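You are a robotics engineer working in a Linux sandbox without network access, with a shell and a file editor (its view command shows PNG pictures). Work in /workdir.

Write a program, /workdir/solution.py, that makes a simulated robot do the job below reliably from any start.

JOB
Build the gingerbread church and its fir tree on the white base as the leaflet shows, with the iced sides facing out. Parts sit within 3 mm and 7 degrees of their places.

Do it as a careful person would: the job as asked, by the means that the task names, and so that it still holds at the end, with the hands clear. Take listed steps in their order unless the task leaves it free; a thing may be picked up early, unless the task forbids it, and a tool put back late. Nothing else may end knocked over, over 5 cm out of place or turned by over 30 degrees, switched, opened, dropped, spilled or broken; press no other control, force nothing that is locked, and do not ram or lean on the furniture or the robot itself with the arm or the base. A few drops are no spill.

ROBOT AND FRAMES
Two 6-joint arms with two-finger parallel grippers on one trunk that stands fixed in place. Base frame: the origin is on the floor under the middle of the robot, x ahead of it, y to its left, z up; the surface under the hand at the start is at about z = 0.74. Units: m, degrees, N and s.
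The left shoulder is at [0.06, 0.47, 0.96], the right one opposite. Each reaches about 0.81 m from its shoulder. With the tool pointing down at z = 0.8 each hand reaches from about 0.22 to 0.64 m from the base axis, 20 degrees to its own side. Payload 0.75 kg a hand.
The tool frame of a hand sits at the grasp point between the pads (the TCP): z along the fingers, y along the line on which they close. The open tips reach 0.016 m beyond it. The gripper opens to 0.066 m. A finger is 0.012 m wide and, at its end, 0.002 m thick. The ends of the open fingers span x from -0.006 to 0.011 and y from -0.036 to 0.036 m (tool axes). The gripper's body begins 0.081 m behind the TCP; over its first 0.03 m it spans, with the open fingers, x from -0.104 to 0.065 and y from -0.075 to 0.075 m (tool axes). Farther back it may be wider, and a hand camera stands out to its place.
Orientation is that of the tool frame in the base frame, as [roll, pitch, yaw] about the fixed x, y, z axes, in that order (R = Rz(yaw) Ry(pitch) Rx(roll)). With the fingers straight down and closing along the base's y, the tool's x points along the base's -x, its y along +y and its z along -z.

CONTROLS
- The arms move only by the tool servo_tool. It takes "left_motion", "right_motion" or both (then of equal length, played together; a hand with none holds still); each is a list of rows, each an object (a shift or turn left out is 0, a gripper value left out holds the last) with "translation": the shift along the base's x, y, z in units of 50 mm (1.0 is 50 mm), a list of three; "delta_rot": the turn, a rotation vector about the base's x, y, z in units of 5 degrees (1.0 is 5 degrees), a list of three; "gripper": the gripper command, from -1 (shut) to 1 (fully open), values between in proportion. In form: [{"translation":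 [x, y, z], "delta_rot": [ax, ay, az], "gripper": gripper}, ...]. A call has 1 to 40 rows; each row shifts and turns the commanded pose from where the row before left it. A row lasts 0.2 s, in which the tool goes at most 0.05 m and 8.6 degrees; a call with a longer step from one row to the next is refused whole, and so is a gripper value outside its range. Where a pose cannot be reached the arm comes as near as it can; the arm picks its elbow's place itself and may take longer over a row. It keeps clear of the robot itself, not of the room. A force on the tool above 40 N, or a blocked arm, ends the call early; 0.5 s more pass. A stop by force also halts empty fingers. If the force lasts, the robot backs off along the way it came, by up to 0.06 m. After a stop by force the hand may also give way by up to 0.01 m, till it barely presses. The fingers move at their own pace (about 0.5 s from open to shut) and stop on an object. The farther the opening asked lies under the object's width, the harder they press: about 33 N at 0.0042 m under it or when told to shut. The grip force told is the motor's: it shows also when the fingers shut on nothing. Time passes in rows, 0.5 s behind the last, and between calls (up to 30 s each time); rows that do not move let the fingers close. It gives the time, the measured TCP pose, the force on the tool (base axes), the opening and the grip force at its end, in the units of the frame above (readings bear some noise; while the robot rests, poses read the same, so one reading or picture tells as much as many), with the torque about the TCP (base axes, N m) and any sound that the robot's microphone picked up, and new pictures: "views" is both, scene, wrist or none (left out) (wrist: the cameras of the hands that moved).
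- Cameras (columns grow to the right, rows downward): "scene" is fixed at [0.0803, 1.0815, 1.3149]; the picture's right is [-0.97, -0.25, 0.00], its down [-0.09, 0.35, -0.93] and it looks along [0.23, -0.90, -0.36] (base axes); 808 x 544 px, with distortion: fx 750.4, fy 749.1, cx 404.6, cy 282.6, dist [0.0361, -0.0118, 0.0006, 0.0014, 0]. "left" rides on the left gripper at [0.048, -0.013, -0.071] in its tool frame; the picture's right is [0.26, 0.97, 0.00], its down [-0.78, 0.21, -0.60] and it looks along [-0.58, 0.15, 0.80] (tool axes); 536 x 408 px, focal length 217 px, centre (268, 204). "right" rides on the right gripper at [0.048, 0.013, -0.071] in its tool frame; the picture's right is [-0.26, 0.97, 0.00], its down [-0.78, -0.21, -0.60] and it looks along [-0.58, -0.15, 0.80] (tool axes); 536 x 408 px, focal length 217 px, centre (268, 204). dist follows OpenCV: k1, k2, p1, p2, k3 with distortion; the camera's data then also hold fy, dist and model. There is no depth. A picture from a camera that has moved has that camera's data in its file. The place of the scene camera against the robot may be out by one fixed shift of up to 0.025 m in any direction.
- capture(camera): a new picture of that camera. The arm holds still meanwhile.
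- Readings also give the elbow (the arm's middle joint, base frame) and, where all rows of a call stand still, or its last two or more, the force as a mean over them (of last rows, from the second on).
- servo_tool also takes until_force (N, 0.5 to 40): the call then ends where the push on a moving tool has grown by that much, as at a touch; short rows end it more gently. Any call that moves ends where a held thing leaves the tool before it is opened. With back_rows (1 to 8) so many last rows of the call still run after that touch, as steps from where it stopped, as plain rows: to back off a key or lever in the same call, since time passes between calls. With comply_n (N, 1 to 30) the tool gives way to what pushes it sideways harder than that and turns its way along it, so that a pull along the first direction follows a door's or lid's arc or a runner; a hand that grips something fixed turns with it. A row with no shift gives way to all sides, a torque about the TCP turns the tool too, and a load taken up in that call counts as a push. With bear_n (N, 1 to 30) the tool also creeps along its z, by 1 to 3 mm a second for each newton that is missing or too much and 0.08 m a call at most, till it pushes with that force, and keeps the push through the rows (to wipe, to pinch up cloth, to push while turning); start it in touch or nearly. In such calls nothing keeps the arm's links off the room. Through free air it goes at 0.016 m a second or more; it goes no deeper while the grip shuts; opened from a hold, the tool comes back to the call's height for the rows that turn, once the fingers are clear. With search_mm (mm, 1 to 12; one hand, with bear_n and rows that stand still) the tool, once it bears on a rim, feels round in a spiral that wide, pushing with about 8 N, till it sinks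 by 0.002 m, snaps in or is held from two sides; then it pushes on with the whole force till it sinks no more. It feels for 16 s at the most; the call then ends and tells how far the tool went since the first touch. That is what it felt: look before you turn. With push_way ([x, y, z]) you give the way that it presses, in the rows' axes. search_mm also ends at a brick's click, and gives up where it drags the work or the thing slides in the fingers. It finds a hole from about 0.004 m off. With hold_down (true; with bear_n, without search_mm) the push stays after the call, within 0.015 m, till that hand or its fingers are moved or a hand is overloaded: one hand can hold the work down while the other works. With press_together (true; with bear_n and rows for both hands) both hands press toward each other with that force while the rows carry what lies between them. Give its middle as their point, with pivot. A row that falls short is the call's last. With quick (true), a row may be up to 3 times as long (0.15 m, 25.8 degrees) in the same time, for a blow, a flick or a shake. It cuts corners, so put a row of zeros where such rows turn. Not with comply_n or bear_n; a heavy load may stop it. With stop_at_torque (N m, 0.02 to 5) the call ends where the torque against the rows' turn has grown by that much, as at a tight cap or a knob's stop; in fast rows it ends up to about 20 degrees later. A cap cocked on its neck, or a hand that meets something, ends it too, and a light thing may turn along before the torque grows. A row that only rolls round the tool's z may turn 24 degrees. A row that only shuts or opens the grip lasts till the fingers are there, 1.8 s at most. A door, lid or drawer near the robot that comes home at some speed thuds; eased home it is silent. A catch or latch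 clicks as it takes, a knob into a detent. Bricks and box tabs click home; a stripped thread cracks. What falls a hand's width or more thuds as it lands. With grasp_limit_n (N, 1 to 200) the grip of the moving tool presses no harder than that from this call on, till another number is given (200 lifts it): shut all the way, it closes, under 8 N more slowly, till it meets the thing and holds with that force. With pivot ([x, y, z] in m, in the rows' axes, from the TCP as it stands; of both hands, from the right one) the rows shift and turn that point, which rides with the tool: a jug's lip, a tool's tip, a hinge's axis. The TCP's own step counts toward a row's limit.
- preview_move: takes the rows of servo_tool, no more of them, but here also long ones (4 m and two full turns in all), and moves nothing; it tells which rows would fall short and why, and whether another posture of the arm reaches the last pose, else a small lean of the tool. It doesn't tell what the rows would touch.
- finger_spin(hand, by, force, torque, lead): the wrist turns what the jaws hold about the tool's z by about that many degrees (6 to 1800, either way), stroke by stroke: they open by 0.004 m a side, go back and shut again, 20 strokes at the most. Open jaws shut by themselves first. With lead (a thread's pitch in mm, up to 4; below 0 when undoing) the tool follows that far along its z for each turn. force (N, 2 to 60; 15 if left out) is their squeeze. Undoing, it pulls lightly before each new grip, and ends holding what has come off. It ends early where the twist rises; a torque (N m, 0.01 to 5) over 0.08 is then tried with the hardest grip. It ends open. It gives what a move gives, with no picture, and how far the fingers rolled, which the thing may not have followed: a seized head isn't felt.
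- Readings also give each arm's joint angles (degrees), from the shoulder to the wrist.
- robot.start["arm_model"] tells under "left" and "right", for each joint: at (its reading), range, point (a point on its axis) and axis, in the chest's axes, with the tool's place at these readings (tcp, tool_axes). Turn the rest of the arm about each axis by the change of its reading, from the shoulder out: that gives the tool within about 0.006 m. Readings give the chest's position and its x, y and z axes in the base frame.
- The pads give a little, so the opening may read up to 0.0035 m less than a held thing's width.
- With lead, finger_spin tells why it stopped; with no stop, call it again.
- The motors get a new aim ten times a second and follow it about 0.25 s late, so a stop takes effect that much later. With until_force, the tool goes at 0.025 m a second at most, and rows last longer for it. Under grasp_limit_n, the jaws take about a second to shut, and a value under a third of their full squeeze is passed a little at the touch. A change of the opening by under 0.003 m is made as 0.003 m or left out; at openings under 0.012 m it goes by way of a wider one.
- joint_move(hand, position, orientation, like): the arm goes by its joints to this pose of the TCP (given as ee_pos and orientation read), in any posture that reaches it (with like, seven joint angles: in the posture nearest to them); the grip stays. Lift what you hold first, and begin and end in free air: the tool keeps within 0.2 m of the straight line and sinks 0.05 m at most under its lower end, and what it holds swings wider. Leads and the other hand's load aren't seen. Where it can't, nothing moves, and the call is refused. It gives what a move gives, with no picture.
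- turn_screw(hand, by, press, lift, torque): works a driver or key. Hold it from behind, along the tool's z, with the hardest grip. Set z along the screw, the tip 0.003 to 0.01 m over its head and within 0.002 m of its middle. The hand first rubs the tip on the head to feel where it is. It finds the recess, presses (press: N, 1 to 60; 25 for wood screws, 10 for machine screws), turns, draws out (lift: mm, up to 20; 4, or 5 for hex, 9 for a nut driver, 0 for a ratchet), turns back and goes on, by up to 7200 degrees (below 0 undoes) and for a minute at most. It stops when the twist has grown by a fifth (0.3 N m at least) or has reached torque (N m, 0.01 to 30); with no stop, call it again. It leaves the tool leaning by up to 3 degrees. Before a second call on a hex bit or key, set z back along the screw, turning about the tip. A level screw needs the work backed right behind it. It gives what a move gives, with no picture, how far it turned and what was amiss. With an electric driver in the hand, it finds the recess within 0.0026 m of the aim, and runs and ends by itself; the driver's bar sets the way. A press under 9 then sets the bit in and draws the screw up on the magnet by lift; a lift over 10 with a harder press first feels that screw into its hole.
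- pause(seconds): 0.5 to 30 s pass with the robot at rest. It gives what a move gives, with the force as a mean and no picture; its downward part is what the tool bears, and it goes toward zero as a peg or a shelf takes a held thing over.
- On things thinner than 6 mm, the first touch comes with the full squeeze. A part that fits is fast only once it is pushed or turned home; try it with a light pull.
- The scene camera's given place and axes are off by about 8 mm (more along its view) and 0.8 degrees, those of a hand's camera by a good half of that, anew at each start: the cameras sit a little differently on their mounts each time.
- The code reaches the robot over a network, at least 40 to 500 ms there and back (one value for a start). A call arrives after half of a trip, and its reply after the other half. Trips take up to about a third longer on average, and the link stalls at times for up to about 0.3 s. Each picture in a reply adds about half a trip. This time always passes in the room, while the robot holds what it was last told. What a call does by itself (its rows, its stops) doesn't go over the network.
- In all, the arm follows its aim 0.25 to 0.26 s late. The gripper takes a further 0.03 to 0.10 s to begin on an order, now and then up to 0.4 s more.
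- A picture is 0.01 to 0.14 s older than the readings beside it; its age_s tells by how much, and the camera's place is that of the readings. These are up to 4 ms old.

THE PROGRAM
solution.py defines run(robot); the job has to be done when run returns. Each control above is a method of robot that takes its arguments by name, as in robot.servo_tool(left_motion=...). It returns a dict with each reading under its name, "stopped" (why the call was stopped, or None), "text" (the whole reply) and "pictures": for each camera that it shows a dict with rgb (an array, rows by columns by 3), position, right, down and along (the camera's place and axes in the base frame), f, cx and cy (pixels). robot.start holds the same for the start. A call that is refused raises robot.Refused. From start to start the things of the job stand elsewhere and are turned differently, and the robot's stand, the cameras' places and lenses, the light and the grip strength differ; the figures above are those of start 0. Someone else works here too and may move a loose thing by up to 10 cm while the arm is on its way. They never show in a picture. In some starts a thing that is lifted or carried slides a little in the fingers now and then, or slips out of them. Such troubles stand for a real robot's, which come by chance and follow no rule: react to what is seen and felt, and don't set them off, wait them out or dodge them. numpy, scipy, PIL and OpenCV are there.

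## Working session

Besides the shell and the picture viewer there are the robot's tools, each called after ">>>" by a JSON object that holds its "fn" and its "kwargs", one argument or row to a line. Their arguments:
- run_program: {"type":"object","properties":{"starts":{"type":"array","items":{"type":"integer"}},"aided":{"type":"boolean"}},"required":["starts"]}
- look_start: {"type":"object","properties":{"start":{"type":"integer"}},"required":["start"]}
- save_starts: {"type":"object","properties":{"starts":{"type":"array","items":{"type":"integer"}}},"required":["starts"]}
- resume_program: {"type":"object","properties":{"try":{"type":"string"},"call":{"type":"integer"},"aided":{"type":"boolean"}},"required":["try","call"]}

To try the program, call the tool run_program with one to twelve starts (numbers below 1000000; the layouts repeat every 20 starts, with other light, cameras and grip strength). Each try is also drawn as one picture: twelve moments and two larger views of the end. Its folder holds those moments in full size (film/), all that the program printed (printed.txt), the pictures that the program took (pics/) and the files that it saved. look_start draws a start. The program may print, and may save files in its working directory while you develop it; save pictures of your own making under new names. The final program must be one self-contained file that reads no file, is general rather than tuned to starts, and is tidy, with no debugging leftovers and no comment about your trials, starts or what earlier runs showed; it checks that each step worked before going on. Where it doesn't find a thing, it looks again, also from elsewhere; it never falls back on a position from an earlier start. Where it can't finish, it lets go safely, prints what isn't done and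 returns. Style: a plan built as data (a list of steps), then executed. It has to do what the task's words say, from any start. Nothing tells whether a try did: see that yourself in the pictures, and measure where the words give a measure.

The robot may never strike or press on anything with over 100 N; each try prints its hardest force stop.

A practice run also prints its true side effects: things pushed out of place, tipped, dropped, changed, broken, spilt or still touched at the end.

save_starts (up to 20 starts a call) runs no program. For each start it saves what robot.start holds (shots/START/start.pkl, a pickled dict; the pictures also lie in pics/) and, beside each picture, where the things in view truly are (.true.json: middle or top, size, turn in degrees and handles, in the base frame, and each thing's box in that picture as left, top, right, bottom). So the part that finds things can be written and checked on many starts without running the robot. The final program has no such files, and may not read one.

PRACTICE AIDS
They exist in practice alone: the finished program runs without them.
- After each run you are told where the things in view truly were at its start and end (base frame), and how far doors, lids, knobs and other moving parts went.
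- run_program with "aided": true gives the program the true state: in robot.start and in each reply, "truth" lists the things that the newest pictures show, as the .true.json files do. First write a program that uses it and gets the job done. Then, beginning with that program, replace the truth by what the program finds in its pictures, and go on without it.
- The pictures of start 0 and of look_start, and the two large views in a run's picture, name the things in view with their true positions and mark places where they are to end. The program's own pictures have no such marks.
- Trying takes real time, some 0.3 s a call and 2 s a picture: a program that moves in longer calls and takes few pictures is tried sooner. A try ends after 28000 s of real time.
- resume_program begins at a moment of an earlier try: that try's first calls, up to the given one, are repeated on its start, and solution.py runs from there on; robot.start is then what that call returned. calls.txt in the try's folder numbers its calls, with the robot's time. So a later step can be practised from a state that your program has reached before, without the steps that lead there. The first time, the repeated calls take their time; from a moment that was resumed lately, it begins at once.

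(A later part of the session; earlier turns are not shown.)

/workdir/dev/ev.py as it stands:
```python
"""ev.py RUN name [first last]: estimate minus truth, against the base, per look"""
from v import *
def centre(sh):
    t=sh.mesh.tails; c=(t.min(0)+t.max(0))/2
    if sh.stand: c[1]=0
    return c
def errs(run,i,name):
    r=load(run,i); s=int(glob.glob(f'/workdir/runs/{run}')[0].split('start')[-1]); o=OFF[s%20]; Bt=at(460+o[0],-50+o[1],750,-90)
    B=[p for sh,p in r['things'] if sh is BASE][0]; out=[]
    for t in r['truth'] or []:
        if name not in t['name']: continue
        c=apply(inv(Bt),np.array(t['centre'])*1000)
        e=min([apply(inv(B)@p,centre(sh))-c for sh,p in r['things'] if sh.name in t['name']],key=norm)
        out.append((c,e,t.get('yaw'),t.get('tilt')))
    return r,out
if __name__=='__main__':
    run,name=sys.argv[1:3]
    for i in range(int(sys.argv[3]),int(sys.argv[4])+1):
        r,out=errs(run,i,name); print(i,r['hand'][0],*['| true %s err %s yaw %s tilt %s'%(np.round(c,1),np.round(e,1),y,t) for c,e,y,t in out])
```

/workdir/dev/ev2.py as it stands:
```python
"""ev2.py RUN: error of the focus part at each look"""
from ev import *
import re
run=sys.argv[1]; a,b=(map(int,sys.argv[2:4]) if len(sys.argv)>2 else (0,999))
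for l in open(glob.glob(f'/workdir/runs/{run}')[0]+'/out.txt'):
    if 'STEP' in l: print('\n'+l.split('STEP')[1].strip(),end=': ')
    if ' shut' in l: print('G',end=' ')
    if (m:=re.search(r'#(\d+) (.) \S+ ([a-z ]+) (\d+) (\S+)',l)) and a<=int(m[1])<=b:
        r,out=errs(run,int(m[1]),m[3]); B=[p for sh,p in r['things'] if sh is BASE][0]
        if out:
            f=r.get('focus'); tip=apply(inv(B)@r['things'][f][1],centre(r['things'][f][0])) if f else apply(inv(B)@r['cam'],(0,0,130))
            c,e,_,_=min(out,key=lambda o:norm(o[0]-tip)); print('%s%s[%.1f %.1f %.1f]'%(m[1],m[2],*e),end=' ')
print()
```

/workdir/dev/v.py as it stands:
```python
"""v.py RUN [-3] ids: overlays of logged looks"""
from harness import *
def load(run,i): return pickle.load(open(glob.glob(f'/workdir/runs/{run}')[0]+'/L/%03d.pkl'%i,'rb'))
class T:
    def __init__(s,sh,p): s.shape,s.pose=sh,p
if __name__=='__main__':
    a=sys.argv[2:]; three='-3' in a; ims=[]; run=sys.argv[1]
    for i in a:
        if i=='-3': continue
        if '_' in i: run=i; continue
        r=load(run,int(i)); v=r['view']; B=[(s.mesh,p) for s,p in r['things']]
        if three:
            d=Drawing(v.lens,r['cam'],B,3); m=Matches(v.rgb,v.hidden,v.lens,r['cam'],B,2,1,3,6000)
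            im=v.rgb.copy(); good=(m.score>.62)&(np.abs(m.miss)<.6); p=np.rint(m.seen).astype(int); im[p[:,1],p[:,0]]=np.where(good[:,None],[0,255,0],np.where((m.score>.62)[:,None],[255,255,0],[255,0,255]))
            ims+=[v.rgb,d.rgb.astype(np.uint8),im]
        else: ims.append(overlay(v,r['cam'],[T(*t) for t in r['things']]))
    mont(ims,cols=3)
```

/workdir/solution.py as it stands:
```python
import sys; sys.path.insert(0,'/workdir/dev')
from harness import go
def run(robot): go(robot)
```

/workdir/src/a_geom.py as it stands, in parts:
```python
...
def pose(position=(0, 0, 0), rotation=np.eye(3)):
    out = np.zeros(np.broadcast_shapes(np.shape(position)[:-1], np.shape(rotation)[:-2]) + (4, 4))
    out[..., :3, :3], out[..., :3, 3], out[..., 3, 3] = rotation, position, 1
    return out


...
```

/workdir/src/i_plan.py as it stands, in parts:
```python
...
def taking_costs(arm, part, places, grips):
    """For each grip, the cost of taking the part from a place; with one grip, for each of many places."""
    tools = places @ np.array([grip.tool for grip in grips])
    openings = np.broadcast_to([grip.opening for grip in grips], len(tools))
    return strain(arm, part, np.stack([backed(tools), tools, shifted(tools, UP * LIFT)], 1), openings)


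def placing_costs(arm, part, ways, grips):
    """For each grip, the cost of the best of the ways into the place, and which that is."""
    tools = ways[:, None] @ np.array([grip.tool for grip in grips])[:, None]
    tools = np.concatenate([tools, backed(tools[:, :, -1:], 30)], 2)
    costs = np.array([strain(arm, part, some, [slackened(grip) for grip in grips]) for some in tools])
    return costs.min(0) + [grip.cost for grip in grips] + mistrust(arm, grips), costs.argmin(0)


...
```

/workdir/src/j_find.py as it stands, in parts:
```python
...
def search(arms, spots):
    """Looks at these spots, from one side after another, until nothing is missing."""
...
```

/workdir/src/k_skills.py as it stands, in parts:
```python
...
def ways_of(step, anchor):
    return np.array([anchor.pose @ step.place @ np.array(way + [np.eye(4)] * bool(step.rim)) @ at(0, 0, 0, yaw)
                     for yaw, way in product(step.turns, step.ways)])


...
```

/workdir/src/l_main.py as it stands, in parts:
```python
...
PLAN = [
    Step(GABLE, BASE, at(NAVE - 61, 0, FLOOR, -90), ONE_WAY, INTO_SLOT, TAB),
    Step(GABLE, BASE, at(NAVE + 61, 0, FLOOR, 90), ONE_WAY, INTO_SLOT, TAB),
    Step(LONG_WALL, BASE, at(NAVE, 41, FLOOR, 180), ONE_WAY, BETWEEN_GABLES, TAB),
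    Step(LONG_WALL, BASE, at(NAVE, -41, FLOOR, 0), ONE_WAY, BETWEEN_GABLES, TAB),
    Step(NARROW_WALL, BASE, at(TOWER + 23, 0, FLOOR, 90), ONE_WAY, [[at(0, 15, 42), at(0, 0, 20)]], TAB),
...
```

View /tmp/m.png

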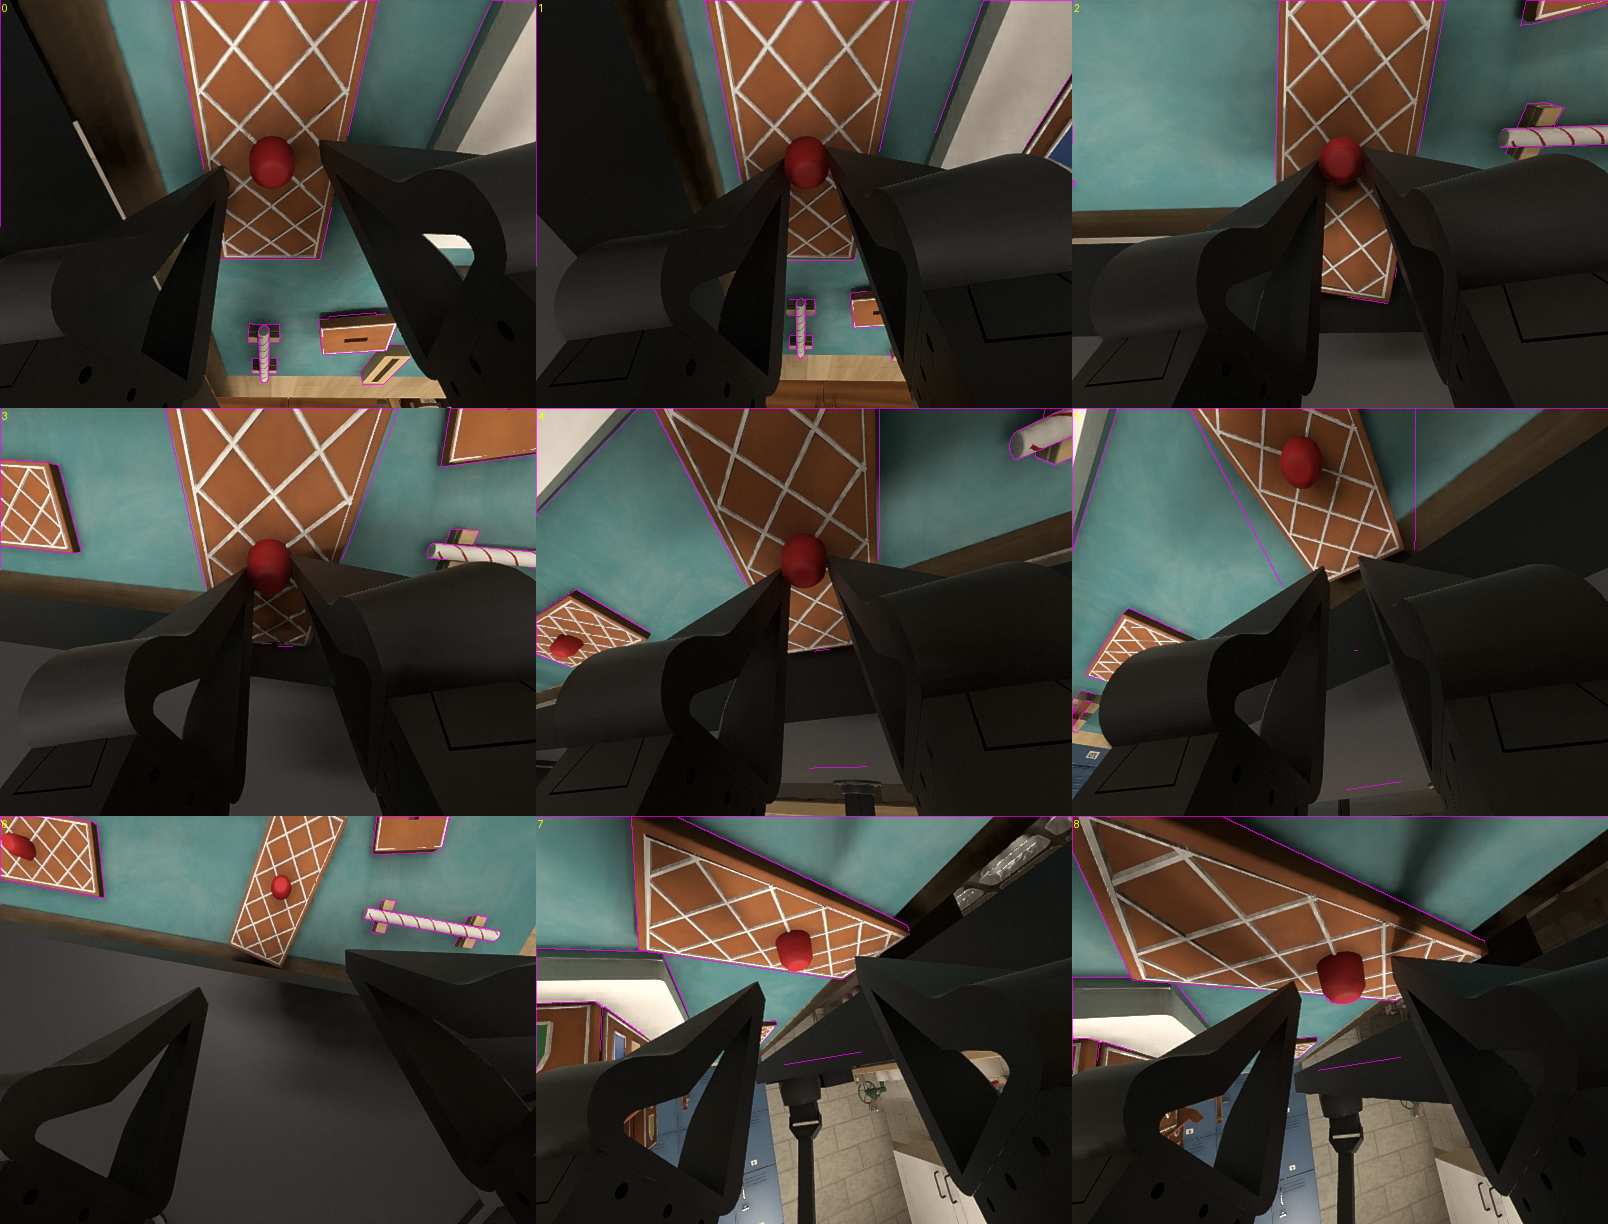

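```bash
cd /workdir/dev && cat t22.py; cat > t43.py <<'EOF'
from harness import *
arms,i,n=pickle.load(open('/workdir/runs/018_start12/state08.pkl','rb'))
w=arms[0].world; step=PLAN[8]; base=w.things[1]; ways=ways_of(step,base)
parts=[t for t in w.things if t.shape is ROOF]; G=GRIPS[ROOF]
import itertools
lab=list(itertools.product(range(0,360,15),range(-50,51,10)))
for arm in arms:
    pl,way=placing_costs(arm,parts[0],ways,G)
    print(arm.hand,'place',[(lab[k],round(pl[k],1)) for k in np.argsort(pl)[:14] if pl[k]<99])
    for p in parts:
        tk=taking_costs(arm,p,p.pose,G)
        print('  take',p.pose[:3,3],np.isfinite(tk).sum(),[(lab[k],round(tk[k],1)) for k in np.argsort(tk) if tk[k]<99 and abs(lab[k][1])>=40])
EOF
python3 t43.py
```

```text
from harness import *
from fake import Fake
for s in map(int,sys.argv[1:]):
    f=Fake(s); w=World(); A=[Arm(f,w,h) for h in SIDE]; furnish(w,OFF[s],lidof(s)); A[0].other,A[1].other=A[::-1]; w.mat.extent=np.array([[241,-505],[569,389]])+OFF[s][:2]
    print('==',s,OFF[s][:2]); line=[]
    for st in PLAN:
        an=next(t for t in w.things if t.shape is st.anchor); P=[t for t in w.things if t.shape is st.shape and not t.placed]; t0=time.time()
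        try:
            m=best_transfer(A,P,ways_of(st,an)); p=m.part; line.append('%.1f'%m.cost)
            if m.cost>3: print('  ',fmt(m),'%.1fs'%(time.time()-t0))
        except Trouble as e: p=P[0]; print('  ',e)
        p.put(an,an.pose@st.place,spread(1,1)); p.placed=True
    print(*line)
left place [((60, -50), np.float64(1.5)), ((240, -50), np.float64(1.5)), ((255, 50), np.float64(1.5)), ((75, 50), np.float64(1.5)), ((255, -50), np.float64(1.6)), ((75, -50), np.float64(1.6)), ((210, 40), np.float64(1.6)), ((30, 40), np.float64(1.6)), ((225, -50), np.float64(1.8)), ((45, -50), np.float64(1.8)), ((225, -40), np.float64(1.9)), ((45, -40), np.float64(1.9)), ((60, -40), np.float64(2.6)), ((240, -40), np.float64(2.6))]
  take [297.83   2.32 749.67] 117 [((150, -40), np.float64(0.5)), ((345, 40), np.float64(0.6)), ((165, -40), np.float64(0.6)), ((180, -50), np.float64(1.0)), ((0, 40), np.float64(1.9)), ((180, -40), np.float64(2.0)), ((195, -50), np.float64(2.5))]
  take [296.27 192.4  749.44] 140 [((150, 40), np.float64(0.3)), ((330, -40), np.float64(0.4)), ((315, -40), np.float64(0.4)), ((345, 40), np.float64(0.4)), ((345, -40), np.float64(0.4)), ((0, 40), np.float64(0.5)), ((165, -40), np.float64(0.6)), ((15, 40), np.float64(0.6)), ((150, -40), np.float64(0.6)), ((330, -50), np.float64(0.6)), ((165, -50), np.float64(0.6)), ((0, -40), np.float64(0.7)), ((180, -40), np.float64(1.0)), ((180, -50), np.float64(1.0)), ((195, 40), np.float64(1.2)), ((345, -50), np.float64(1.4)), ((15, -40), np.float64(1.4)), ((195, -40), np.float64(2.1)), ((135, -40), np.float64(2.4)), ((195, -50), np.float64(3.9)), ((0, -50), np.float64(4.2))]
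right place []
  take [297.83   2.32 749.67] 121 [((15, -50), np.float64(0.4)), ((195, 40), np.float64(0.5)), ((15, -40), np.float64(0.5)), ((0, -50), np.float64(0.8)), ((0, -40), np.float64(1.5)), ((180, 40), np.float64(1.7)), ((345, -50), np.float64(1.9)), ((30, -50), np.float64(2.4))]
  take [296.27 192.4  749.44] 6 [((180, -50), np.float64(2.1)), ((165, -40), np.float64(2.3)), ((150, -40), np.float64(2.6)), ((345, 40), np.float64(2.7)), ((0, 40), np.float64(2.8)), ((180, -40), np.float64(3.2))]
```

```bash
cd /workdir && ls runs/018_start1 runs/018_start1/film | head -60; grep -ril "dent" runs/*/*.txt | head; grep -h " shut" runs/018_*/out.txt runs/015_*/out.txt | awk '{print $3,$4,$5}' | sort | tr '\n' ';'; sed -n '/STEP 12/,$p' runs/018_start1/out.txt | cut -c1-170
```

```text
runs/018_start1:
L
calls.txt
film
film.png
moves.pkl
out.txt
pics
printed.txt
solution.py
state00.pkl
state01.pkl
state02.pkl
state03.pkl
state04.pkl
state05.pkl
state06.pkl
state07.pkl
state08.pkl
state09.pkl
state10.pkl
state11.pkl
state12.pkl
state13.pkl
state14.pkl
state15.pkl

runs/018_start1/film:
00_0s.png
01_27s.png
02_93s.png
03_123s.png
04_178s.png
05_223s.png
06_320s.png
07_399s.png
08_578s.png
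09_717s.png
10_947s.png
11_1034s.png
1.20 7.70 4.30;1.70 9.30 4.60;1.70 9.40 4.00;1.70 9.50 3.70;2.20 8.40 17.40;2.20 8.50 16.30;3.00 16.80 0.10;3.00 18.70 13.20;3.00 18.80 7.90;3.00 18.90 13.30;3.00 19.10 12.50;3.00 19.10 15.80;3.00 19.20 10.90;3.00 4.20 0.00;3.00 5.30 0.00;3.00 6.50 24.40;3.00 6.50 24.70;3.00 6.50 25.50;3.00 6.50 26.90;3.00 6.70 17.30;3.00 6.70 17.60;3.00 6.70 22.50;3.00 6.70 22.70;3.00 6.70 23.10;3.00 6.70 23.20;3.00 6.70 23.40;3.00 6.70 23.60;3.00 6.70 23.60;3.00 6.70 23.60;3.00 6.70 23.60;3.00 6.70 23.70;3.00 6.70 23.80;3.00 6.70 23.90;3.00 6.70 24.20;3.00 6.70 24.40;3.00 6.70 24.60;3.00 6.70 24.90;3.00 6.70 25.00;3.00 6.70 25.20;3.00 6.70 26.00;3.00 6.70 26.00;3.00 6.80 22.50;3.00 6.80 22.50;3.00 6.80 22.90;3.00 6.80 23.30;3.00 6.80 23.40;3.00 7.00 16.20;3.00 7.00 16.50;3.00 7.00 16.70;3.00 7.00 16.90;3.00 7.00 17.10;3.00 7.00 17.20;3.00 7.00 17.30;3.00 7.00 17.50;3.00 7.00 17.90;3.00 7.00 22.10;3.00 7.00 24.50;3.00 7.20 9.70;3.00 7.40 24.40;3.50 16.80 0.10;3.50 3.60 0.10;3.50 4.40 0.10;4.00 15.80 0.00;4.00 4.60 0.10;4.00 4.80 0.00;4.00 55.60 12.50;4.00 55.60 12.80;4.00 56.00 10.80;4.50 15.80 0.10;4.50 3.40 0.10;4.50 3.60 0.00;277 STEP 12 fir tree foot
277 transfer 1.7 fir tree foot left [12.  0. 40.] t10
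279 #118 l t834/1553 fir tree foot 294 0.55 1498 0.99 | 0.73 0.55 0.63 [-1.53 0.08 1.11 | -0.01 2.67 -0.72]
280 #119 l t837/1557 fir tree foot 396 0.16 2427 0.96 | 0.73 0.16 0.25 [0.02 -0.03 -0.05 | -0.01 0.00 0.00]
280 grasp [-0.67 -0.14 1.01 | 0.05 0.24 -0.02]
281 shut 3.00 6.70 24.20
282 #120 l t841/1568 fir tree foot 181 0.55 1448 0.97 | 0.72 0.55 0.56 [-0.14 -0.01 -0.29 | 0.79 0.09 1.02]
283 #121 l t846/1579 fir tree foot 160 0.56 1433 0.96 | 0.74 0.56 0.59 [-0.27 -0.08 0.36 | -0.15 0.11 -0.04]
286 #122 r t855/1595 fir tree foot 188 0.85 1022 1.00 | 0.81 0.75 0.85 [0.74 0.07 0.16 | -1.34 0.64 -0.68]
286 above [2.28 -2.01 20.02 | -1.56 -0.92 0.84]
287 hover 15.00 [ 0.6 -0.4 -0.8] [ 4.  -6.2 -3. ]
288 peck 0 [ 0. -0.] [-0.26 -0.41 8.07 | -0.07 -0.04 0.01] 8.50 [-1.   0.3  3.2] 23.30
289 peck 0 [ 0. -0.] [-0.19 -0.25 4.68 | 0.03 -0.04 0.10] 4.57 [ 0.5 -0.1  3. ] 22.80
290 peck 0 [ 0. -0.] [-0.42 0.31 -0.41 | 0.12 -0.04 0.08] -2.32 [-0.8  0.2  8.8] 23.00
291 #123 r t862/1612 fir tree foot 121 0.88 689 1.00 | 0.81
291 seen [-0.48 0.86 -0.04 | 0.48 -0.06 -0.15]
294 #124 l t868/1624 fir tree foot 224 0.67 1257 0.99 | 0.79 0.67 0.65 [0.42 -0.01 -0.89 | 0.13 -1.51 0.01]
294 PLACED fir tree foot [-0.22 0.28 -0.46 | 0.07 0.07 -0.27] 0.55 0.28
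294 STEP 13 spire foot
294 transfer 0.8 spire foot left [ 0.  0. 23.] t10
295 #125 l t873/1631 spire foot 345 0.38 1908 0.98 | 0.87 0.38 0.42 [1.05 0.09 2.12 | 0.53 -3.72 0.37]
296 #126 l t876/1635 spire foot 590 0.32 3662 0.97 | 0.76 0.32 0.37 [1.21 -0.01 -0.47 | -0.01 -0.92 -0.12]
296 grasp [-1.35 -0.54 1.69 | 0.07 0.06 0.01]
298 shut 3.00 7.00 24.50
299 #127 l t882/1648 spire foot 277 0.44 2105 0.97 | 0.85 0.44 0.41 [-0.18 -0.04 0.07 | 0.13 0.93 -0.05]
301 #128 l t891/1667 spire foot 211 0.41 1994 0.99 | 0.78 0.29 0.41 [-0.42 0.15 1.01 | 0.89 6.63 -0.74]
304 #129 r t900/1686 spire foot 330 0.42 1827 0.89 | 0.79 0.42 0.40 [0.87 0.24 -0.01 | 0.12 -0.65 0.38]
304 above [-1.19 0.25 18.23 | 1.26 -4.81 -0.65]
305 hover 10.50 [ 2.3 -0.6  0.5] [-7.2  8.5 -1.1]
306 hover 10.50 [-0.1  0.4 -0.3] [ 5.4 -7.  -3. ]
307 peck 0 [ 0. -0.] [0.21 0.51 4.52 | 0.18 0.14 0.02] 4.00 [-0.4 -2.   3.6] 24.00
308 peck 0 [ 0. -0.] [0.33 0.64 1.22 | 0.18 0.14 0.03] 1.02 [-0.2 -1.4  3.3] 24.10
309 peck 0 [ 0. -0.] [0.50 -0.52 -0.08 | -0.12 0.05 -0.02] -2.50 [ 0.3 -0.1  8.8] 23.60
310 #130 r t909/1710 spire foot 218 0.47 1118 0.89 | 0.78 0.47 0.47 [0.09 0.02 0.09 | -0.35 -0.03 -0.19]
310 seen [0.39 -0.42 -0.24 | -0.30 -0.05 0.20]
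313 #131 l t914/1727 spire foot 267 0.37 1832 1.00 | 0.79 0.37 0.34 [0.18 -0.15 0.52 | -0.07 -0.69 -0.33]
314 #132 r t916/1731 spire foot 667 0.60 3650 0.94 | 0.78 0.60 0.61 [-0.39 0.16 -0.08 | -0.02 0.48 0.83]
314 PLACED spire foot [1.01 -0.80 -0.44 | -0.24 -0.62 -0.28] 1.07 0.72
314 STEP 14 fir tree top
314 transfer 1.4 fir tree top left [ 0.  0. 55.] t10
315 #133 l t922/1739 fir tree top 201 0.94 1189 1.00 | 0.83
316 #134 l t925/1743 fir tree top 250 0.72 2029 0.99 | 0.83 0.72 0.77 [0.16 0.90 0.21 | 0.63 0.11 -0.22]
316 grasp [-0.73 0.09 0.27 | 0.28 0.46 -0.43]
317 shut 1.20 7.70 4.30
318 #135 l t929/1754 fir tree top 157 0.53 1302 0.98 | 0.87 0.53 0.53 [-0.92 -0.05 0.94 | 0.19 0.70 0.92]
319 #136 l t937/1771 fir tree top 140 0.84 1320 0.98 | 0.54 0.53
323 #137 r t953/1805 fir tree top 236 0.86 1251 0.99 | 0.79
323 above [0.18 0.42 48.32 | -0.31 0.03 0.66]
324 hover 23 [ 0.2 -0.5  0.5] [0.2 0.4 3. ]
325 peck 0 [ 0. -0.] [-0.73 0.25 17.38 | 0.20 -0.26 0.01] 16.50 [ 0.7 -0.7  2.6] 3.70
326 peck 0 [ 0. -0.] [-0.86 0.15 14.29 | 0.10 -0.26 0.00] 13.88 [ 0.9 -0.3  2.7] 3.90
327 peck 0 [ 0. -0.] [-1.12 0.21 8.60 | 0.20 -0.25 0.23] 7.29 [ 2.2 -0.9  3.7] 4.20
328 peck 0 [ 0. -0.] [-0.57 0.32 1.71 | 0.11 -0.24 0.12] 1.60 [ 0.2 -1.2  2.5] 4.20
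329 peck 0 [ 0. -0.] [0.01 0.30 0.01 | 0.20 -0.25 -0.26] -2.50 [-1.8  2.   7.2] 4.50
330 #138 r t964/1830 fir tree top 137 0.87 541 0.99 | 0.79
330 seen [-0.34 0.19 0.09 | -0.11 -0.10 -0.20]
333 #139 l t969/1843 fir tree top 185 0.73 1103 1.00 | 0.65 0.73 0.73 [-0.32 -0.02 -0.39 | 0.01 0.11 -0.18]
333 PLACED fir tree top [-0.70 0.42 -0.23 | 0.45 0.53 -0.67] 0.45 0.96
333 STEP 15 spire top
333 transfer 0.7 spire top left [ 0.  0. 64.] t10
334 #140 l t981/1861 spire top 317 0.59 1626 0.97 | 0.78 0.59 0.57 [0.33 -0.50 0.73 | -0.14 -0.19 -0.73]
335 #141 l t984/1865 spire top 516 0.45 3126 0.97 | 0.79 0.45 0.44 [-0.42 -0.58 0.44 | -0.23 0.30 -0.37]
335 grasp [-1.41 0.32 1.62 | -0.06 0.07 -0.14]
337 shut 3.00 7.40 24.40
338 #142 l t990/1878 spire top 309 0.34 1690 0.98 | 0.83 0.34 0.36 [-0.85 0.15 0.43 | 0.15 0.40 -0.17]
339 #143 l t997/1896 spire top 286 0.37 1669 0.98 | 0.75 0.37 0.38 [-1.17 0.11 0.44 | 0.15 0.83 0.41]
342 #144 r t1003/1911 spire top 855 0.71 4705 0.98 | 0.83 0.71 0.75 [-0.90 0.22 -0.19 | 0.59 -0.22 -0.44]
342 above [1.12 -0.36 57.55 | -0.06 0.02 0.98]
343 hover 26 [-1.1  1.1 -0.3] [ 0.7 -0.1  3.5]
344 peck 0 [ 0. -0.] [-0.24 0.76 18.78 | 0.14 0.04 -0.16] 19.50 [ 1.6 -1.4  2.6] 24.90
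345 peck 0 [ 0. -0.] [-0.34 0.81 15.18 | 0.04 0.04 -0.04] 15.28 [ 1.1 -1.2  2.9] 24.10
346 peck 0 [ 0. -0.] [0.39 1.03 6.87 | 0.13 -0.06 0.07] 8.18 [ 1.7 -0.2  3.4] 24.50
347 peck 0 [ 0. -0.] [0.07 0.46 0.27 | -0.06 0.04 0.12] -0.13 [1.2 0.2 4.7] 24.40
348 #145 r t1014/1942 spire top 348 0.71 1532 0.98 | 0.83 0.71 0.73 [-0.91 -0.14 1.02 | -0.29 0.52 0.06]
348 seen [0.07 0.52 -0.20 | 0.27 0.44 -0.15]
351 #146 l t1020/1959 spire top 264 0.41 1477 1.00 | 0.75 0.41 0.39 [-0.12 -0.09 -0.12 | -0.04 0.07 0.12]
351 PLACED spire top [0.50 1.09 -0.48 | 0.82 -0.00 -0.71] 0.76 1.09
352 #147 l t1023/1963 spire top 172 0.37 831 1.00 | 0.73
```

```bash
cd /workdir && cat dev/t5.py | head -30; cat runs/006_start4/printed.txt | head -60 | cut -c1-200; ls runs/010_start8 runs/011_start8; cat runs/011_start8/printed.txt | head -80 | cut -c1-200
```

```text
from armfit import *
ims=[]
for s in (4,11):
  L=pickle.load(open(f'/workdir/runs/006_start{s}/log.pkl','rb')); B=list(kit(P).values()); h='left'
  O={o['i']:o for o in pickle.load(open(f'ramp{s}.pkl','rb'))}
  corr=inv(O[109]['c0'])@O[109]['cam']
  for i in sorted(O):
    if i<109: continue
    c=L[i]['pictures'][h]; cam=O[i]['c0']@corr
    hid=darkmask(c['rgb']); res=[]
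    for sel in (lambda b:b==2,lambda b:b>2):
        cc=cam
        for sc,reach,c0,c1,fi in [(.25,4,12,4,3),(.25,4,12,4,3),(.5,5,8,2,2),(.5,4,5,1.5,2),(1,4,3,.8,2),(1,2,1,.6,3)]:
            m=Matches(c['rgb'],hid,LENS,cc,B,reach,sc,fi); m.score=m.score*sel(m.body); cc=solve(m,LENS,cc,B,c0,c1)
        res.append((cc,(m.w[sel(m.body)]>.3).mean()))
    e=gap(res[1][0]@inv(res[0][0])@at(460,-50),at(460,-50))
    print(s,i,L[i]['tag'],e[:3],e[3:]/DEG,round(res[0][1],2),round(res[1][1],2),L[i]['left_wrist_force'])
    if i in(112,122,sorted(O)[-1]): ims.append(overlay(c['rgb'],LENS,res[0][0],B,1))
mont(ims,cols=3)
ODD ['stops so far: 1, the hardest at 41 N', 'stopped in row 2 (left hand): the force on the tool passed its limit at 41 N (the readings are from after the stop); the commanded pose is now the measure
ODD ['stops so far: 2, the hardest at 41 N', 'stopped in row 3 (left hand): the force on the tool passed its limit at 40 N (the readings are from after the stop); the commanded pose is now the measure
ODD ['stops so far: 3, the hardest at 42 N', 'stopped in row 3 (left hand): the force on the tool passed its limit at 42 N (the readings are from after the stop); the commanded pose is now the measure
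ODD ['stops so far: 4, the hardest at 42 N', 'stopped in row 3 (left hand): the force on the tool passed its limit at 42 N (the readings are from after the stop); the commanded pose is now the measure
ODD ['stops so far: 5, the hardest at 43 N', 'stopped in row 3 (left hand): the force on the tool passed its limit at 43 N (the readings are from after the stop); the commanded pose is now the measure
ODD ['stops so far: 6, the hardest at 43 N', 'stopped in row 3 (left hand): the force on the tool passed its limit at 40 N (the readings are from after the stop); the commanded pose is now the measure
ODD ['stops so far: 6, the hardest at 43 N'] None
ODD ['stops so far: 6, the hardest at 43 N', "stopped in row 2 (left hand): the force on the tool changed by as much as was asked; the commanded pose now lies on the row's line, as far along as the to
ODD ['stops so far: 6, the hardest at 43 N'] None
ODD ['stops so far: 6, the hardest at 43 N'] None
ODD ['stops so far: 6, the hardest at 43 N'] None
ODD ['stops so far: 6, the hardest at 43 N'] None
ODD ['stops so far: 6, the hardest at 43 N'] None
ODD ['stops so far: 6, the hardest at 43 N'] None
ODD ['stops so far: 6, the hardest at 43 N'] None
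ODD ['stops so far: 6, the hardest at 43 N'] None
ODD ['stops so far: 6, the hardest at 43 N'] None
runs/010_start8:
D.pkl
calls.txt
film
film.png
log.pkl
o000.png
o001.png
out.txt
pics
printed.txt
solution.py

runs/011_start8:
D.pkl
calls.txt
film
film.png
o000.png
o001.png
out.txt
pics
printed.txt
solution.py
```

```bash
cd /workdir && grep -n -i -E "dent|squeez|ladder|bite" runs/01[01]_start8/solution.py | head -20; grep -i -E "stick|fir|grip|sq" runs/011_start8/out.txt | head -70 | cut -c1-220; grep -i -E "stick|fir|grip|sq" runs/010_start16/out.txt | head -50 | cut -c1-220
```

```text
(no output)
```

```bash
cd /workdir && cat runs/011_start8/solution.py | head -70 | cut -c1-220; head -c 2500 runs/011_start8/out.txt; echo; head -c 2500 runs/010_start16/out.txt
```

```text
import sys; sys.path.insert(0,'/workdir/dev')
from harness import *
V=[dict(d=[.17,.87,.45,.18,.18,.1],relax=0,wig=0),dict(d=[.13,.78,.25,0,0,0],relax=0,wig=.45),dict(d=[.15,.85,.4,0,0,0],relax=1,wig=0),dict(d=[.13,.8,.3,0,0,0],relax=0,wig=0),dict(d=[.13,.78,.25,0,0,0],relax=1,wig=.45)]
def run(robot):
        w,A,log=setup(robot); R=np.random.default_rng(int(w.off[1])+5); D=[]
        for a in A.values(): park(a)
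        for h,a in A.items(): travel(a,pose((450,110*SIDE[h],940),rz(-90*DEG*SIDE[h])@ry(-20*DEG*(w.off[1]>20))@DOWN),30)
        aim={h:a.wanted+a.lead for h,a in A.items()}; home={h:a.pose for h,a in A.items()}; slack={h:np.zeros(6) for h in A}
        def send(seq,tag,goal,**kw):
            rows={}
            for h in A:
                T=chain(h,np.vstack([aim[h],seq[h]]))[0]; aim[h]=np.array(seq[h][-1])
                rows[h+'_motion']=[{'translation':(s[:3]/50).tolist(),'delta_rot':(s[3:]/DEG/5).tolist()} for s in (gap(b,c) for c,b in zip(T,T[1:]))]
            r=robot.servo_tool(**rows,**kw)
            for a in A.values(): a.read(r)
            D.append(dict(tag=tag,seq=seq,goal=goal,q={h:a.q for h,a in A.items()},r={k:v for k,v in r.items() if k not in('truth','pictures')}))
        e5=np.eye(6)[5]*DEG
        for rep in range(2):
          for m,v in enumerate(V):
            d=np.array(v['d'])*DEG
            for k in range(8):
                o=np.r_[R.normal(0,.7,2),0]
                for kind,zs in enumerate(([6],[4.5,3,1.5,0],[4,7,7,5,3,1.5,0])):
                    seq={};goal={}
                    for h,a in A.items():
                        last=a.q; s=[]
                        for i,z in enumerate(zs):
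                            q=a.joints_for(shifted(home[h],o+UP*z)); a.lead=np.clip(a.lead+20*(q-last),-d,d); last=q
                            s.append(q+a.lead+slack[h]+e5*v['wig']*(-1)**(len(zs)-i))
                        if v['relax']: s+=[q+a.lead+slack[h]+e5*v['wig'],q+slack[h]]; a.lead=a.lead*0
                        seq[h]=s; goal[h]=q
                    send(seq,(m,k,kind),goal)
                    for h,a in A.items(): slack[h]=slack[h]+(.25 if len(D)>2 else .7)*(goal[h]-a.q)
            pickle.dump(D,open('D.pkl','wb'))
#0 l start 0.0 w66.1 0.0 [ 0.2 -0.4  0.8] None
#1 r start 0.0 w66.1 0.1 [ 0.4  0.2 -0.5] None

#0 l start 0.0 w66.0 0.0 [-0.9  1.3 -0.3] None
#1 r start 0.0 w66.0 0.0 [-0.1 -1.3  0.5] None
#2 l survey 7.7 w66.0 0.0 [ 5.1 -9.  -2.2] ('base', 2230, 0.76)
#3 l survey 10.3 w66.0 0.1 [ 8.2 -6.7 -4.3] ('base', 1921, 0.86)
#4 l above 13.8 w26.0 0.1 [-10.    6.6  -0.4] ('wide tower wall', 613, 0.59)
#5 l at 18.3 w26.0 0.0 [-9.06  5.57  0.15] ('wide tower wall', 1105, 0.27)
#6 l shut 21.1 w7.1 11.0 [-8.61  5.38 -0.09] ('wide tower wall', 531, 0.36)
#7 l lift 24.4 w7.1 10.7 [ 1.8  -1.24 -5.91] ('wide tower wall', 551, 0.34)
#8 l over [0.32 -0.10 0.32 | 0.02 0.03 -0.01] 27.6 w7.1 11.2 [-7.1  9.4 -1.2] ('wide tower wall', 523, 0.47)
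#9 l pre [0.39 -0.10 0.40 | 0.11 0.14 -0.19] 30.1 w7.1 10.2 [ 0.83 -1.96  2.95] ('wide tower wall', 560, 0.44)
TRY 0 v 0 ey 0 [0.39 -0.10 0.40 | 0.11 0.14 -0.19] true z 8 [ 0.76 -0.05  6.35] [-0.32  0.74 -1.34] 3.7 -5.6 2.7
#10 l pre [0.50 -0.10 0.35 | 0.40 -0.01 -0.29] 38.7 w7.1 11.0 [ 4.16 -5.5   0.93] ('wide tower wall', 552, 0.46)
TRY 1 v 1 ey 0 [0.50 -0.10 0.35 | 0.40 -0.01 -0.29] true z 6 [ 0.32 -0.88  4.66] [-0.23  1.65  0.34] -1.0 None
#11 l pre [0.52 -0.06 0.47 | 0.55 -0.04 -0.26] 51.2 w7.1 10.4 [ 3.73 -5.74  0.8 ] ('wide tower wall', 552, 0.43)
TRY 2 v 2 ey 0 [0.52 -0.06 0.47 | 0.55 -0.04 -0.26] true z 2 [-2.46 -0.59  0.53] [3.27 1.1  0.93] -0.9 None
#12 l pre [0.54 -0.04 0.57 | 0.70 -0.02 -0.22] 63.7 w7.1 10.0 [ 0.93 -1.86  2.87] ('wide tower wall', 562, 0.46)
TRY 3 v 0 ey -1 [0.54 -0.04 0.57 | 0.70 -0.02 -0.22] true z 10 [ 0.9  -2.12  8.92] [ 3.15  2.21 -0.28] 3.1 None
#13 l pre [0.55 -0.03 0.69 | 0.75 -0.02 -0.20] 71.6 w7.1 10.5 [ 0.63 -0.86 -0.22] ('wide tower wall', 570, 0.47)
TRY 4 v 1 ey -1 [0.55 -0.03 0.69 | 0.75 -0.02 -0.20] true z 2 [ 0.27 -0.31  0.44] [-1.38 -2.72 -1.01] 1.3 None
#14 l pre [0.52 -0.01 0.83 | 0.79 -0.04 -0.13] 84.0 w7.1 10.9 [ 3.55 -5.95  1.46] ('wide tower wall', 566, 0.45)
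TRY 5 v 2 ey -1 [0.52 -0.01 0.83 | 0.79 -0.04 -0.13] true z 6 [-0.68 -1.    3.75] [ 2.98 -1.17  2.55] 2.2 None
#15 l pre [0.50 0.01 0.92 | 0.77 -0.05 0.01] 96.2 w7.1 10.5 [ 1.12 -1.63  2.98] ('wide tower wall', 600, 0.47)
TRY 6 v 0 ey 1 [0.50 0.01 0.92 | 0.77 -0.05 0.01] true z 10 [1.78 1.82 8.14] [-1.71  1.39 -1.16] 5.2 None
#16 l pre [0.53 0.02 0.85 | 0.81 -0.05 -0.13] 103.9 w7.1 10.2 [ 3.54 -4.92  1.96] ('wide tower wall', 607, 0.47)
TRY 7 v 1 ey 1 [0.53 0.02 0.85 | 0.81 -0.05 -0.13] true z 7 [0.62 0.43 4.7 ] [ 0.54  1.76 -0.57] 1.5 None
#17 l pre [0.48 0.05 1.09 | 0.88 -0.01 -0.02] 116.0 w7.1 10.8 [-1.16  1.97 -0.41] ('wi
```

```bash
cd /workdir && for d in runs/012* runs/013* runs/014* runs/015*; do echo $d; awk '/STEP/{s=$0} / shut/{print s " :: " $0}' $d/out.txt | cut -c1-100 | tail -n +8; grep -i -E "dent|side" $d/*.txt | head -3; done; grep -i -E "shut" runs/007*/out.txt runs/008*/out.txt runs/007*/printed.txt runs/008*/printed.txt 2>/dev/null | cut -c1-170 | head -60
```

```text
runs/012_start0
runs/012_start13
runs/013_start13
runs/013_start20
runs/014_start13
runs/014_start20
runs/015_start13
122 STEP 5 narrow tower wall :: 136 shut 3.00 6.70 23.60
154 STEP 6 wide tower wall :: 158 shut 3.00 6.70 22.50
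154 STEP 6 wide tower wall :: 166 shut 3.00 6.70 24.40
196 STEP 7 wide tower wall :: 203 shut 3.00 6.70 23.20
217 STEP 8 roof :: 222 shut 3.00 19.20 10.90
235 STEP 9 roof :: 240 shut 3.00 18.80 7.90
252 STEP 10 peppermint stick :: 259 shut 1.70 9.30 4.60
270 STEP 11 tower lid :: 275 shut 4.00 56.00 10.80
287 STEP 12 fir tree foot :: 292 shut 3.00 7.00 22.10
308 STEP 13 spire foot :: 313 shut 3.00 7.20 9.70
runs/015_start20
182 STEP 7 wide tower wall :: 188 shut 3.00 6.50 25.50
207 STEP 8 roof :: 214 shut 3.00 16.80 0.10
207 STEP 8 roof :: 216 shut 3.50 16.80 0.10
207 STEP 8 roof :: 218 shut 4.00 15.80 0.00
207 STEP 8 roof :: 220 shut 4.50 15.80 0.10
221 STEP 9 roof :: 227 shut 3.00 18.90 13.30
244 STEP 10 peppermint stick :: 251 shut 1.70 9.50 3.70
244 STEP 10 peppermint stick :: 253 shut 2.20 8.40 17.40
268 STEP 12 fir tree foot :: 275 shut 3.00 4.20 0.00
268 STEP 12 fir tree foot :: 277 shut 3.50 3.60 0.10
268 STEP 12 fir tree foot :: 279 shut 4.00 4.60 0.10
268 STEP 12 fir tree foot :: 281 shut 4.50 3.40 0.10
282 STEP 13 spire foot :: 288 shut 3.00 6.50 26.90
282 STEP 13 spire foot :: 303 shut 3.00 5.30 0.00
282 STEP 13 spire foot :: 305 shut 3.50 4.40 0.10
282 STEP 13 spire foot :: 307 shut 4.00 4.80 0.00
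282 STEP 13 spire foot :: 309 shut 4.50 3.60 0.00
runs/007_start0/out.txt:4 r shut 17.6 w 6.7 32.7 [-3.09 -1.39  2.67] ('long wall', 963, 0.38, '[-1.83 0.57 0.65 | -1.42 -0.26 -0.01]')
runs/007_start0/out.txt:16 r shut 61.8 w 54.199999999999996 32.8 [ 3.65 -0.01 -0.9 ] ('tower lid', 1521, 0.22, '[-1.75 -0.73 0.08 | 0.36 -0.45 -0.12]')
runs/007_start0/out.txt:28 r shut 111.0 w 6.7 32.7 [-4.63 -2.19  1.08] ('gable wall', 714, 0.61, '[1.40 -1.22 0.62 | 0.80 0.36 0.05]')
runs/007_start0/out.txt:40 r shut 151.6 w 18.0 33.0 [ 0.01  0.15 -0.71] ('roof', 3787, 0.29, '[-0.27 0.99 0.26 | -2.25 -0.58 -0.01]')
runs/007_start0/out.txt:52 r shut 191.2 w 6.5 33.3 [-1.48 -1.18 -1.35] ('peppermint stick', 456, 0.01, '[1.06 1.84 2.15 | -0.48 -0.15 0.18]')
runs/007_start16/out.txt:4 l shut 17.9 w 6.5 32.9 [ 0.29 -0.17  1.03] ('wide tower wall', 608, 0.32, '[2.58 -2.69 1.07 | 1.72 0.63 0.38]')
runs/007_start16/out.txt:16 l shut 67.6 w 7.1000000000000005 33.6 [ 3.58 -4.59 -1.1 ] ('fir tree foot', 217, 0.37, '[-0.25 -0.84 -0.09 | -1.05 -0.53 -0.14]')
runs/007_start16/out.txt:28 l shut 111.5 w 5.0 33.5 [ 3.93 -2.24 -1.26] ('fir tree top', 165, 0.41, '[1.00 -3.67 2.05 | 0.28 -0.09 -0.72]')
runs/007_start16/out.txt:40 l shut 153.5 w 6.8 32.7 [-0.97  1.85  2.81] ('spire foot', 222, 0.03, '[0.83 -1.63 -2.43 | 0.37 0.04 -0.03]')
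runs/007_start16/out.txt:52 l shut 207.4 w 7.1000000000000005 33.2 [-0.48  0.21  3.12] ('spire top', 173, 0.62, '[0.53 -1.68 -2.11 | 0.53 3.80 1.40]')
runs/008_start0/out.txt:#6 r shut 22.6 w7.4 7.2 [3.32 1.94 0.14] ('long wall', 993, 0.39)
runs/008_start16/out.txt:#6 l shut 22.1 w7.4 7.9 [ 2.44 -1.45 -0.09] ('wide tower wall', 716, 0.34)
```

```bash
cd /workdir && cp -r src /tmp/src_018 && grep -hE "#[0-9]+ " runs/018_*/out.txt runs/015_start13/out.txt | python3 -c "
import sys,re
R=[]
for l in sys.stdin:
    m=re.search(r'#(\d+) (.) \S+ ([a-z ]+) (\d+) (\S+) (\d+) (\S+)',l)
    if int(m[6])>150: R.append((float(m[7]),float(m[5]),m[3],m[1],m[6]))
print(sorted(R)[:25]); print(sorted(R,key=lambda r:r[1])[:25])
"
```

```text
[(0.32, 0.33, 'fir tree foot', '108', '1378'), (0.45, 0.55, 'fir tree foot', '109', '911'), (0.54, 0.03, 'roof', '79', '28850'), (0.76, 0.01, 'gable wall', '26', '9737'), (0.8, 0.02, 'gable wall', '25', '9440'), (0.84, 0.45, 'fir tree foot', '107', '1580'), (0.84, 0.5, 'fir tree foot', '110', '1762'), (0.85, 0.78, 'long wall', '51', '3390'), (0.86, 0.31, 'fir tree foot', '105', '3138'), (0.86, 0.63, 'long wall', '42', '3556'), (0.87, 0.67, 'long wall', '44', '4818'), (0.88, 0.01, 'spire foot', '115', '3044'), (0.89, 0.16, 'peppermint stick', '94', '6720'), (0.89, 0.38, 'peppermint stick', '92', '6795'), (0.89, 0.42, 'spire foot', '129', '1827'), (0.89, 0.47, 'spire foot', '130', '1118'), (0.89, 0.49, 'peppermint stick', '93', '6180'), (0.89, 0.61, 'long wall', '39', '3932'), (0.89, 0.73, 'long wall', '41', '4462'), (0.9, 0.43, 'fir tree foot', '106', '1535'), (0.9, 0.71, 'long wall', '49', '3792'), (0.9, 0.81, 'gable wall', '31', '11849'), (0.91, 0.36, 'peppermint stick', '96', '4362'), (0.91, 0.52, 'peppermint stick', '91', '4191'), (0.91, 0.58, 'peppermint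 stick', '99', '5861')]
[(0.76, 0.01, 'gable wall', '26', '9737'), (0.88, 0.01, 'spire foot', '115', '3044'), (0.8, 0.02, 'gable wall', '25', '9440'), (0.54, 0.03, 'roof', '79', '28850'), (0.97, 0.1, 'tower lid', '99', '21724'), (0.96, 0.16, 'fir tree foot', '119', '2427'), (0.89, 0.16, 'peppermint stick', '94', '6720'), (0.95, 0.26, 'peppermint stick', '95', '2617'), (0.94, 0.29, 'long wall', '50', '14751'), (0.93, 0.31, 'long wall', '47', '14877'), (0.97, 0.31, 'tower lid', '100', '21643'), (0.86, 0.31, 'fir tree foot', '105', '3138'), (0.97, 0.32, 'spire foot', '126', '3662'), (0.94, 0.32, 'roof', '78', '34696'), (0.32, 0.33, 'fir tree foot', '108', '1378'), (0.96, 0.34, 'roof', '83', '46605'), (0.98, 0.34, 'spire top', '142', '1690'), (0.97, 0.34, 'wide tower wall', '73', '7654'), (0.98, 0.34, 'tower lid', '98', '21443'), (1.0, 0.36, 'long wall', '28', '9389'), (0.96, 0.36, 'roof', '82', '47472'), (0.96, 0.36, 'roof', '87', '46674'), (0.95, 0.36, 'roof', '79', '34408'), (0.91, 0.36, 'peppermint stick', '96', '4362'), (1.0, 0.37, 'spire foot', '131', '1832')]
```

```bash
cd /workdir && sed -n '/STEP 1 /,/STEP 3/p' runs/018_start12/out.txt | grep -v -E "peck|hover" | cut -c1-170; cd dev; python3 v.py 018_start12 22 23 24 25 26 27 28 29 30;  python3 ev2.py 018_start12 20 33
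```

```text
39 STEP 1 gable wall
39 transfer 4.8 gable wall right [20.  0. 68.] t50 -> left [ 0.  0. 78.] t30 at [280. -34. 917.]
40 #23 r t129/224 gable wall 961 0.75 5487 0.99 | 0.75 0.75 0.74 [-1.62 0.22 -0.50 | 0.05 -0.04 0.23]
41 #24 r t132/228 gable wall 1736 0.55 12667 0.98 | 0.75 0.55 0.60 [-0.25 0.06 0.23 | 0.14 -0.11 0.22]
41 grasp [-0.28 0.07 1.57 | -0.11 -0.21 0.26]
43 shut 3.00 7.00 17.50
44 #25 r t139/242 gable wall 1274 0.02 9440 0.80 | 0.78 0.02 0.04 [1.00 -0.06 1.28 | 0.04 0.01 0.00]
45 #26 r t143/251 gable wall 1325 0.01 9737 0.76 | 0.90 0.01 0.23 [0.37 0.02 0.46 | 0.00 0.01 0.14]
46 #27 l t149/262 gable wall 251 0.58 2562 0.97 | 0.87 0.46 0.58 [-2.07 -0.06 -2.06 | -1.30 4.53 1.88]
47 #28 l t152/268 gable wall 296 0.41 4112 0.97 | 0.86 0.31 0.41 [-1.22 0.60 -1.04 | -1.25 3.94 3.17]
47 grasp [-0.78 1.25 2.35 | 2.03 -2.46 1.00]
49 shut 3.00 7.00 16.20
53 transfer 1.1 gable wall left [ 1.  0. 78.] t30
54 #29 l t174/307 gable wall 429 0.82 4678 0.97 | 0.87 0.54 0.82 [1.94 0.07 6.61 | -0.11 -2.91 0.18]
57 #30 r t182/322 gable wall 1837 0.81 16818 0.94 | 0.74 0.63 0.81 [1.45 -0.10 1.63 | -0.22 -0.40 0.07]
57 above [0.47 -0.79 20.26 | -0.18 0.83 -0.81]
70 #31 r t199/357 gable wall 1542 0.81 11849 0.90 | 0.73
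70 seen [0.19 -0.51 0.02 | -0.16 -0.01 -0.09]
73 #32 l t204/367 gable wall 511 0.98 3128 1.00 | 0.86
73 PLACED gable wall [1.12 -0.18 -1.02 | 0.16 -0.63 0.08] 1.21 0.65
73 STEP 2 long wall
73 transfer 6.6 long wall right [44.  0. 55.] t70 -> left [10.  0. 55.] t10 at [204.  61. 932.]
74 #33 r t213/380 long wall 641 0.68 3414 1.00 | 0.74 0.68 0.70 [-1.41 -0.01 -0.21 | -0.00 -0.47 0.10]
75 #34 r t216/386 long wall 1315 0.50 7665 0.97 | 0.66 0.50 0.51 [-1.00 0.12 0.06 | 0.01 -0.27 0.01]
75 grasp [-0.61 -0.83 1.09 | -0.38 0.08 -0.07]
76 shut 3.00 7.00 17.90
77 #35 r t221/397 long wall 975 0.50 6342 0.97 | 0.73 0.50 0.26 [0.03 -0.67 3.83 | -0.24 -0.74 -0.09]
79 #36 r t235/424 long wall 739 0.61 5646 0.96 | 0.93 0.09 0.61 [0.74 -0.27 8.21 | -0.05 -1.91 -0.31]
80 #37 l t240/434 long wall 470 0.91 3625 0.99 | 0.89
81 #38 l t243/440 long wall 578 0.82 6226 1.00 | 0.89 0.73 0.82 [-0.85 0.25 1.32 | -0.00 0.75 0.06]
81 grasp [-0.34 -1.12 2.51 | 0.39 -1.33 0.38]
84 shut 3.00 6.70 17.30
88 transfer 1.7 long wall left [10. -0. 55.] t10
89 #39 l t263/477 long wall 569 0.78 7550 1.00 | 0.95 0.62 0.78 [2.89 -0.21 -2.16 | -0.05 -0.12 -0.01]
92 #40 r t274/499 long wall 261 0.77 6002 1.00 | 0.93 0.77 0.81 [0.27 0.26 0.86 | -0.11 -0.07 -0.04]
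93 #41 l t279/509 long wall 568 0.69 7582 0.99 | 0.77 0.60 0.69 [0.28 -0.12 0.88 | 0.94 0.04 -0.17]
93 above [-1.30 0.30 19.98 | 1.00 0.25 0.09]
106 #42 r t295/547 long wall 116 0.96 3503 1.00 | 0.93
106 seen [0.21 0.52 -0.19 | -0.02 0.18 -0.06]
109 #43 l t300/557 long wall 506 0.89 4129 0.99 | 0.87
110 #44 r t302/560 long wall 194 0.89 4644 1.00 | 0.93
110 PLACED long wall [0.74 0.72 -0.00 | 0.75 0.52 -0.25] 1.09 0.95
110 STEP 3 long wall

0 gable wall: G G 20r[-0.4 -0.4 0.0] 21r[-0.1 -0.1 0.0] 22l[0.4 -0.8 0.2] 
1 gable wall: 23r[0.0 -0.2 -0.0] 24r[0.0 -0.2 -0.0] G 25r[-7.1 -0.6 11.8] 26r[-10.7 5.4 7.2] 27l[-9.5 5.5 7.7] 28l[-8.8 4.8 6.5] G 29l[-0.3 -1.8 1.1] 30r[-0.4 0.2 0.3] 31r[0.4 0.2 0.0] 32l[0.3 0.6 -1.0] 
2 long wall: 33r[0.4 -0.2 -0.1] G G 
3 long wall: G 
4 narrow tower wall: G 
5 narrow tower wall: G 
6 wide tower wall: G 
7 wide tower wall: G 
8 roof: 
```

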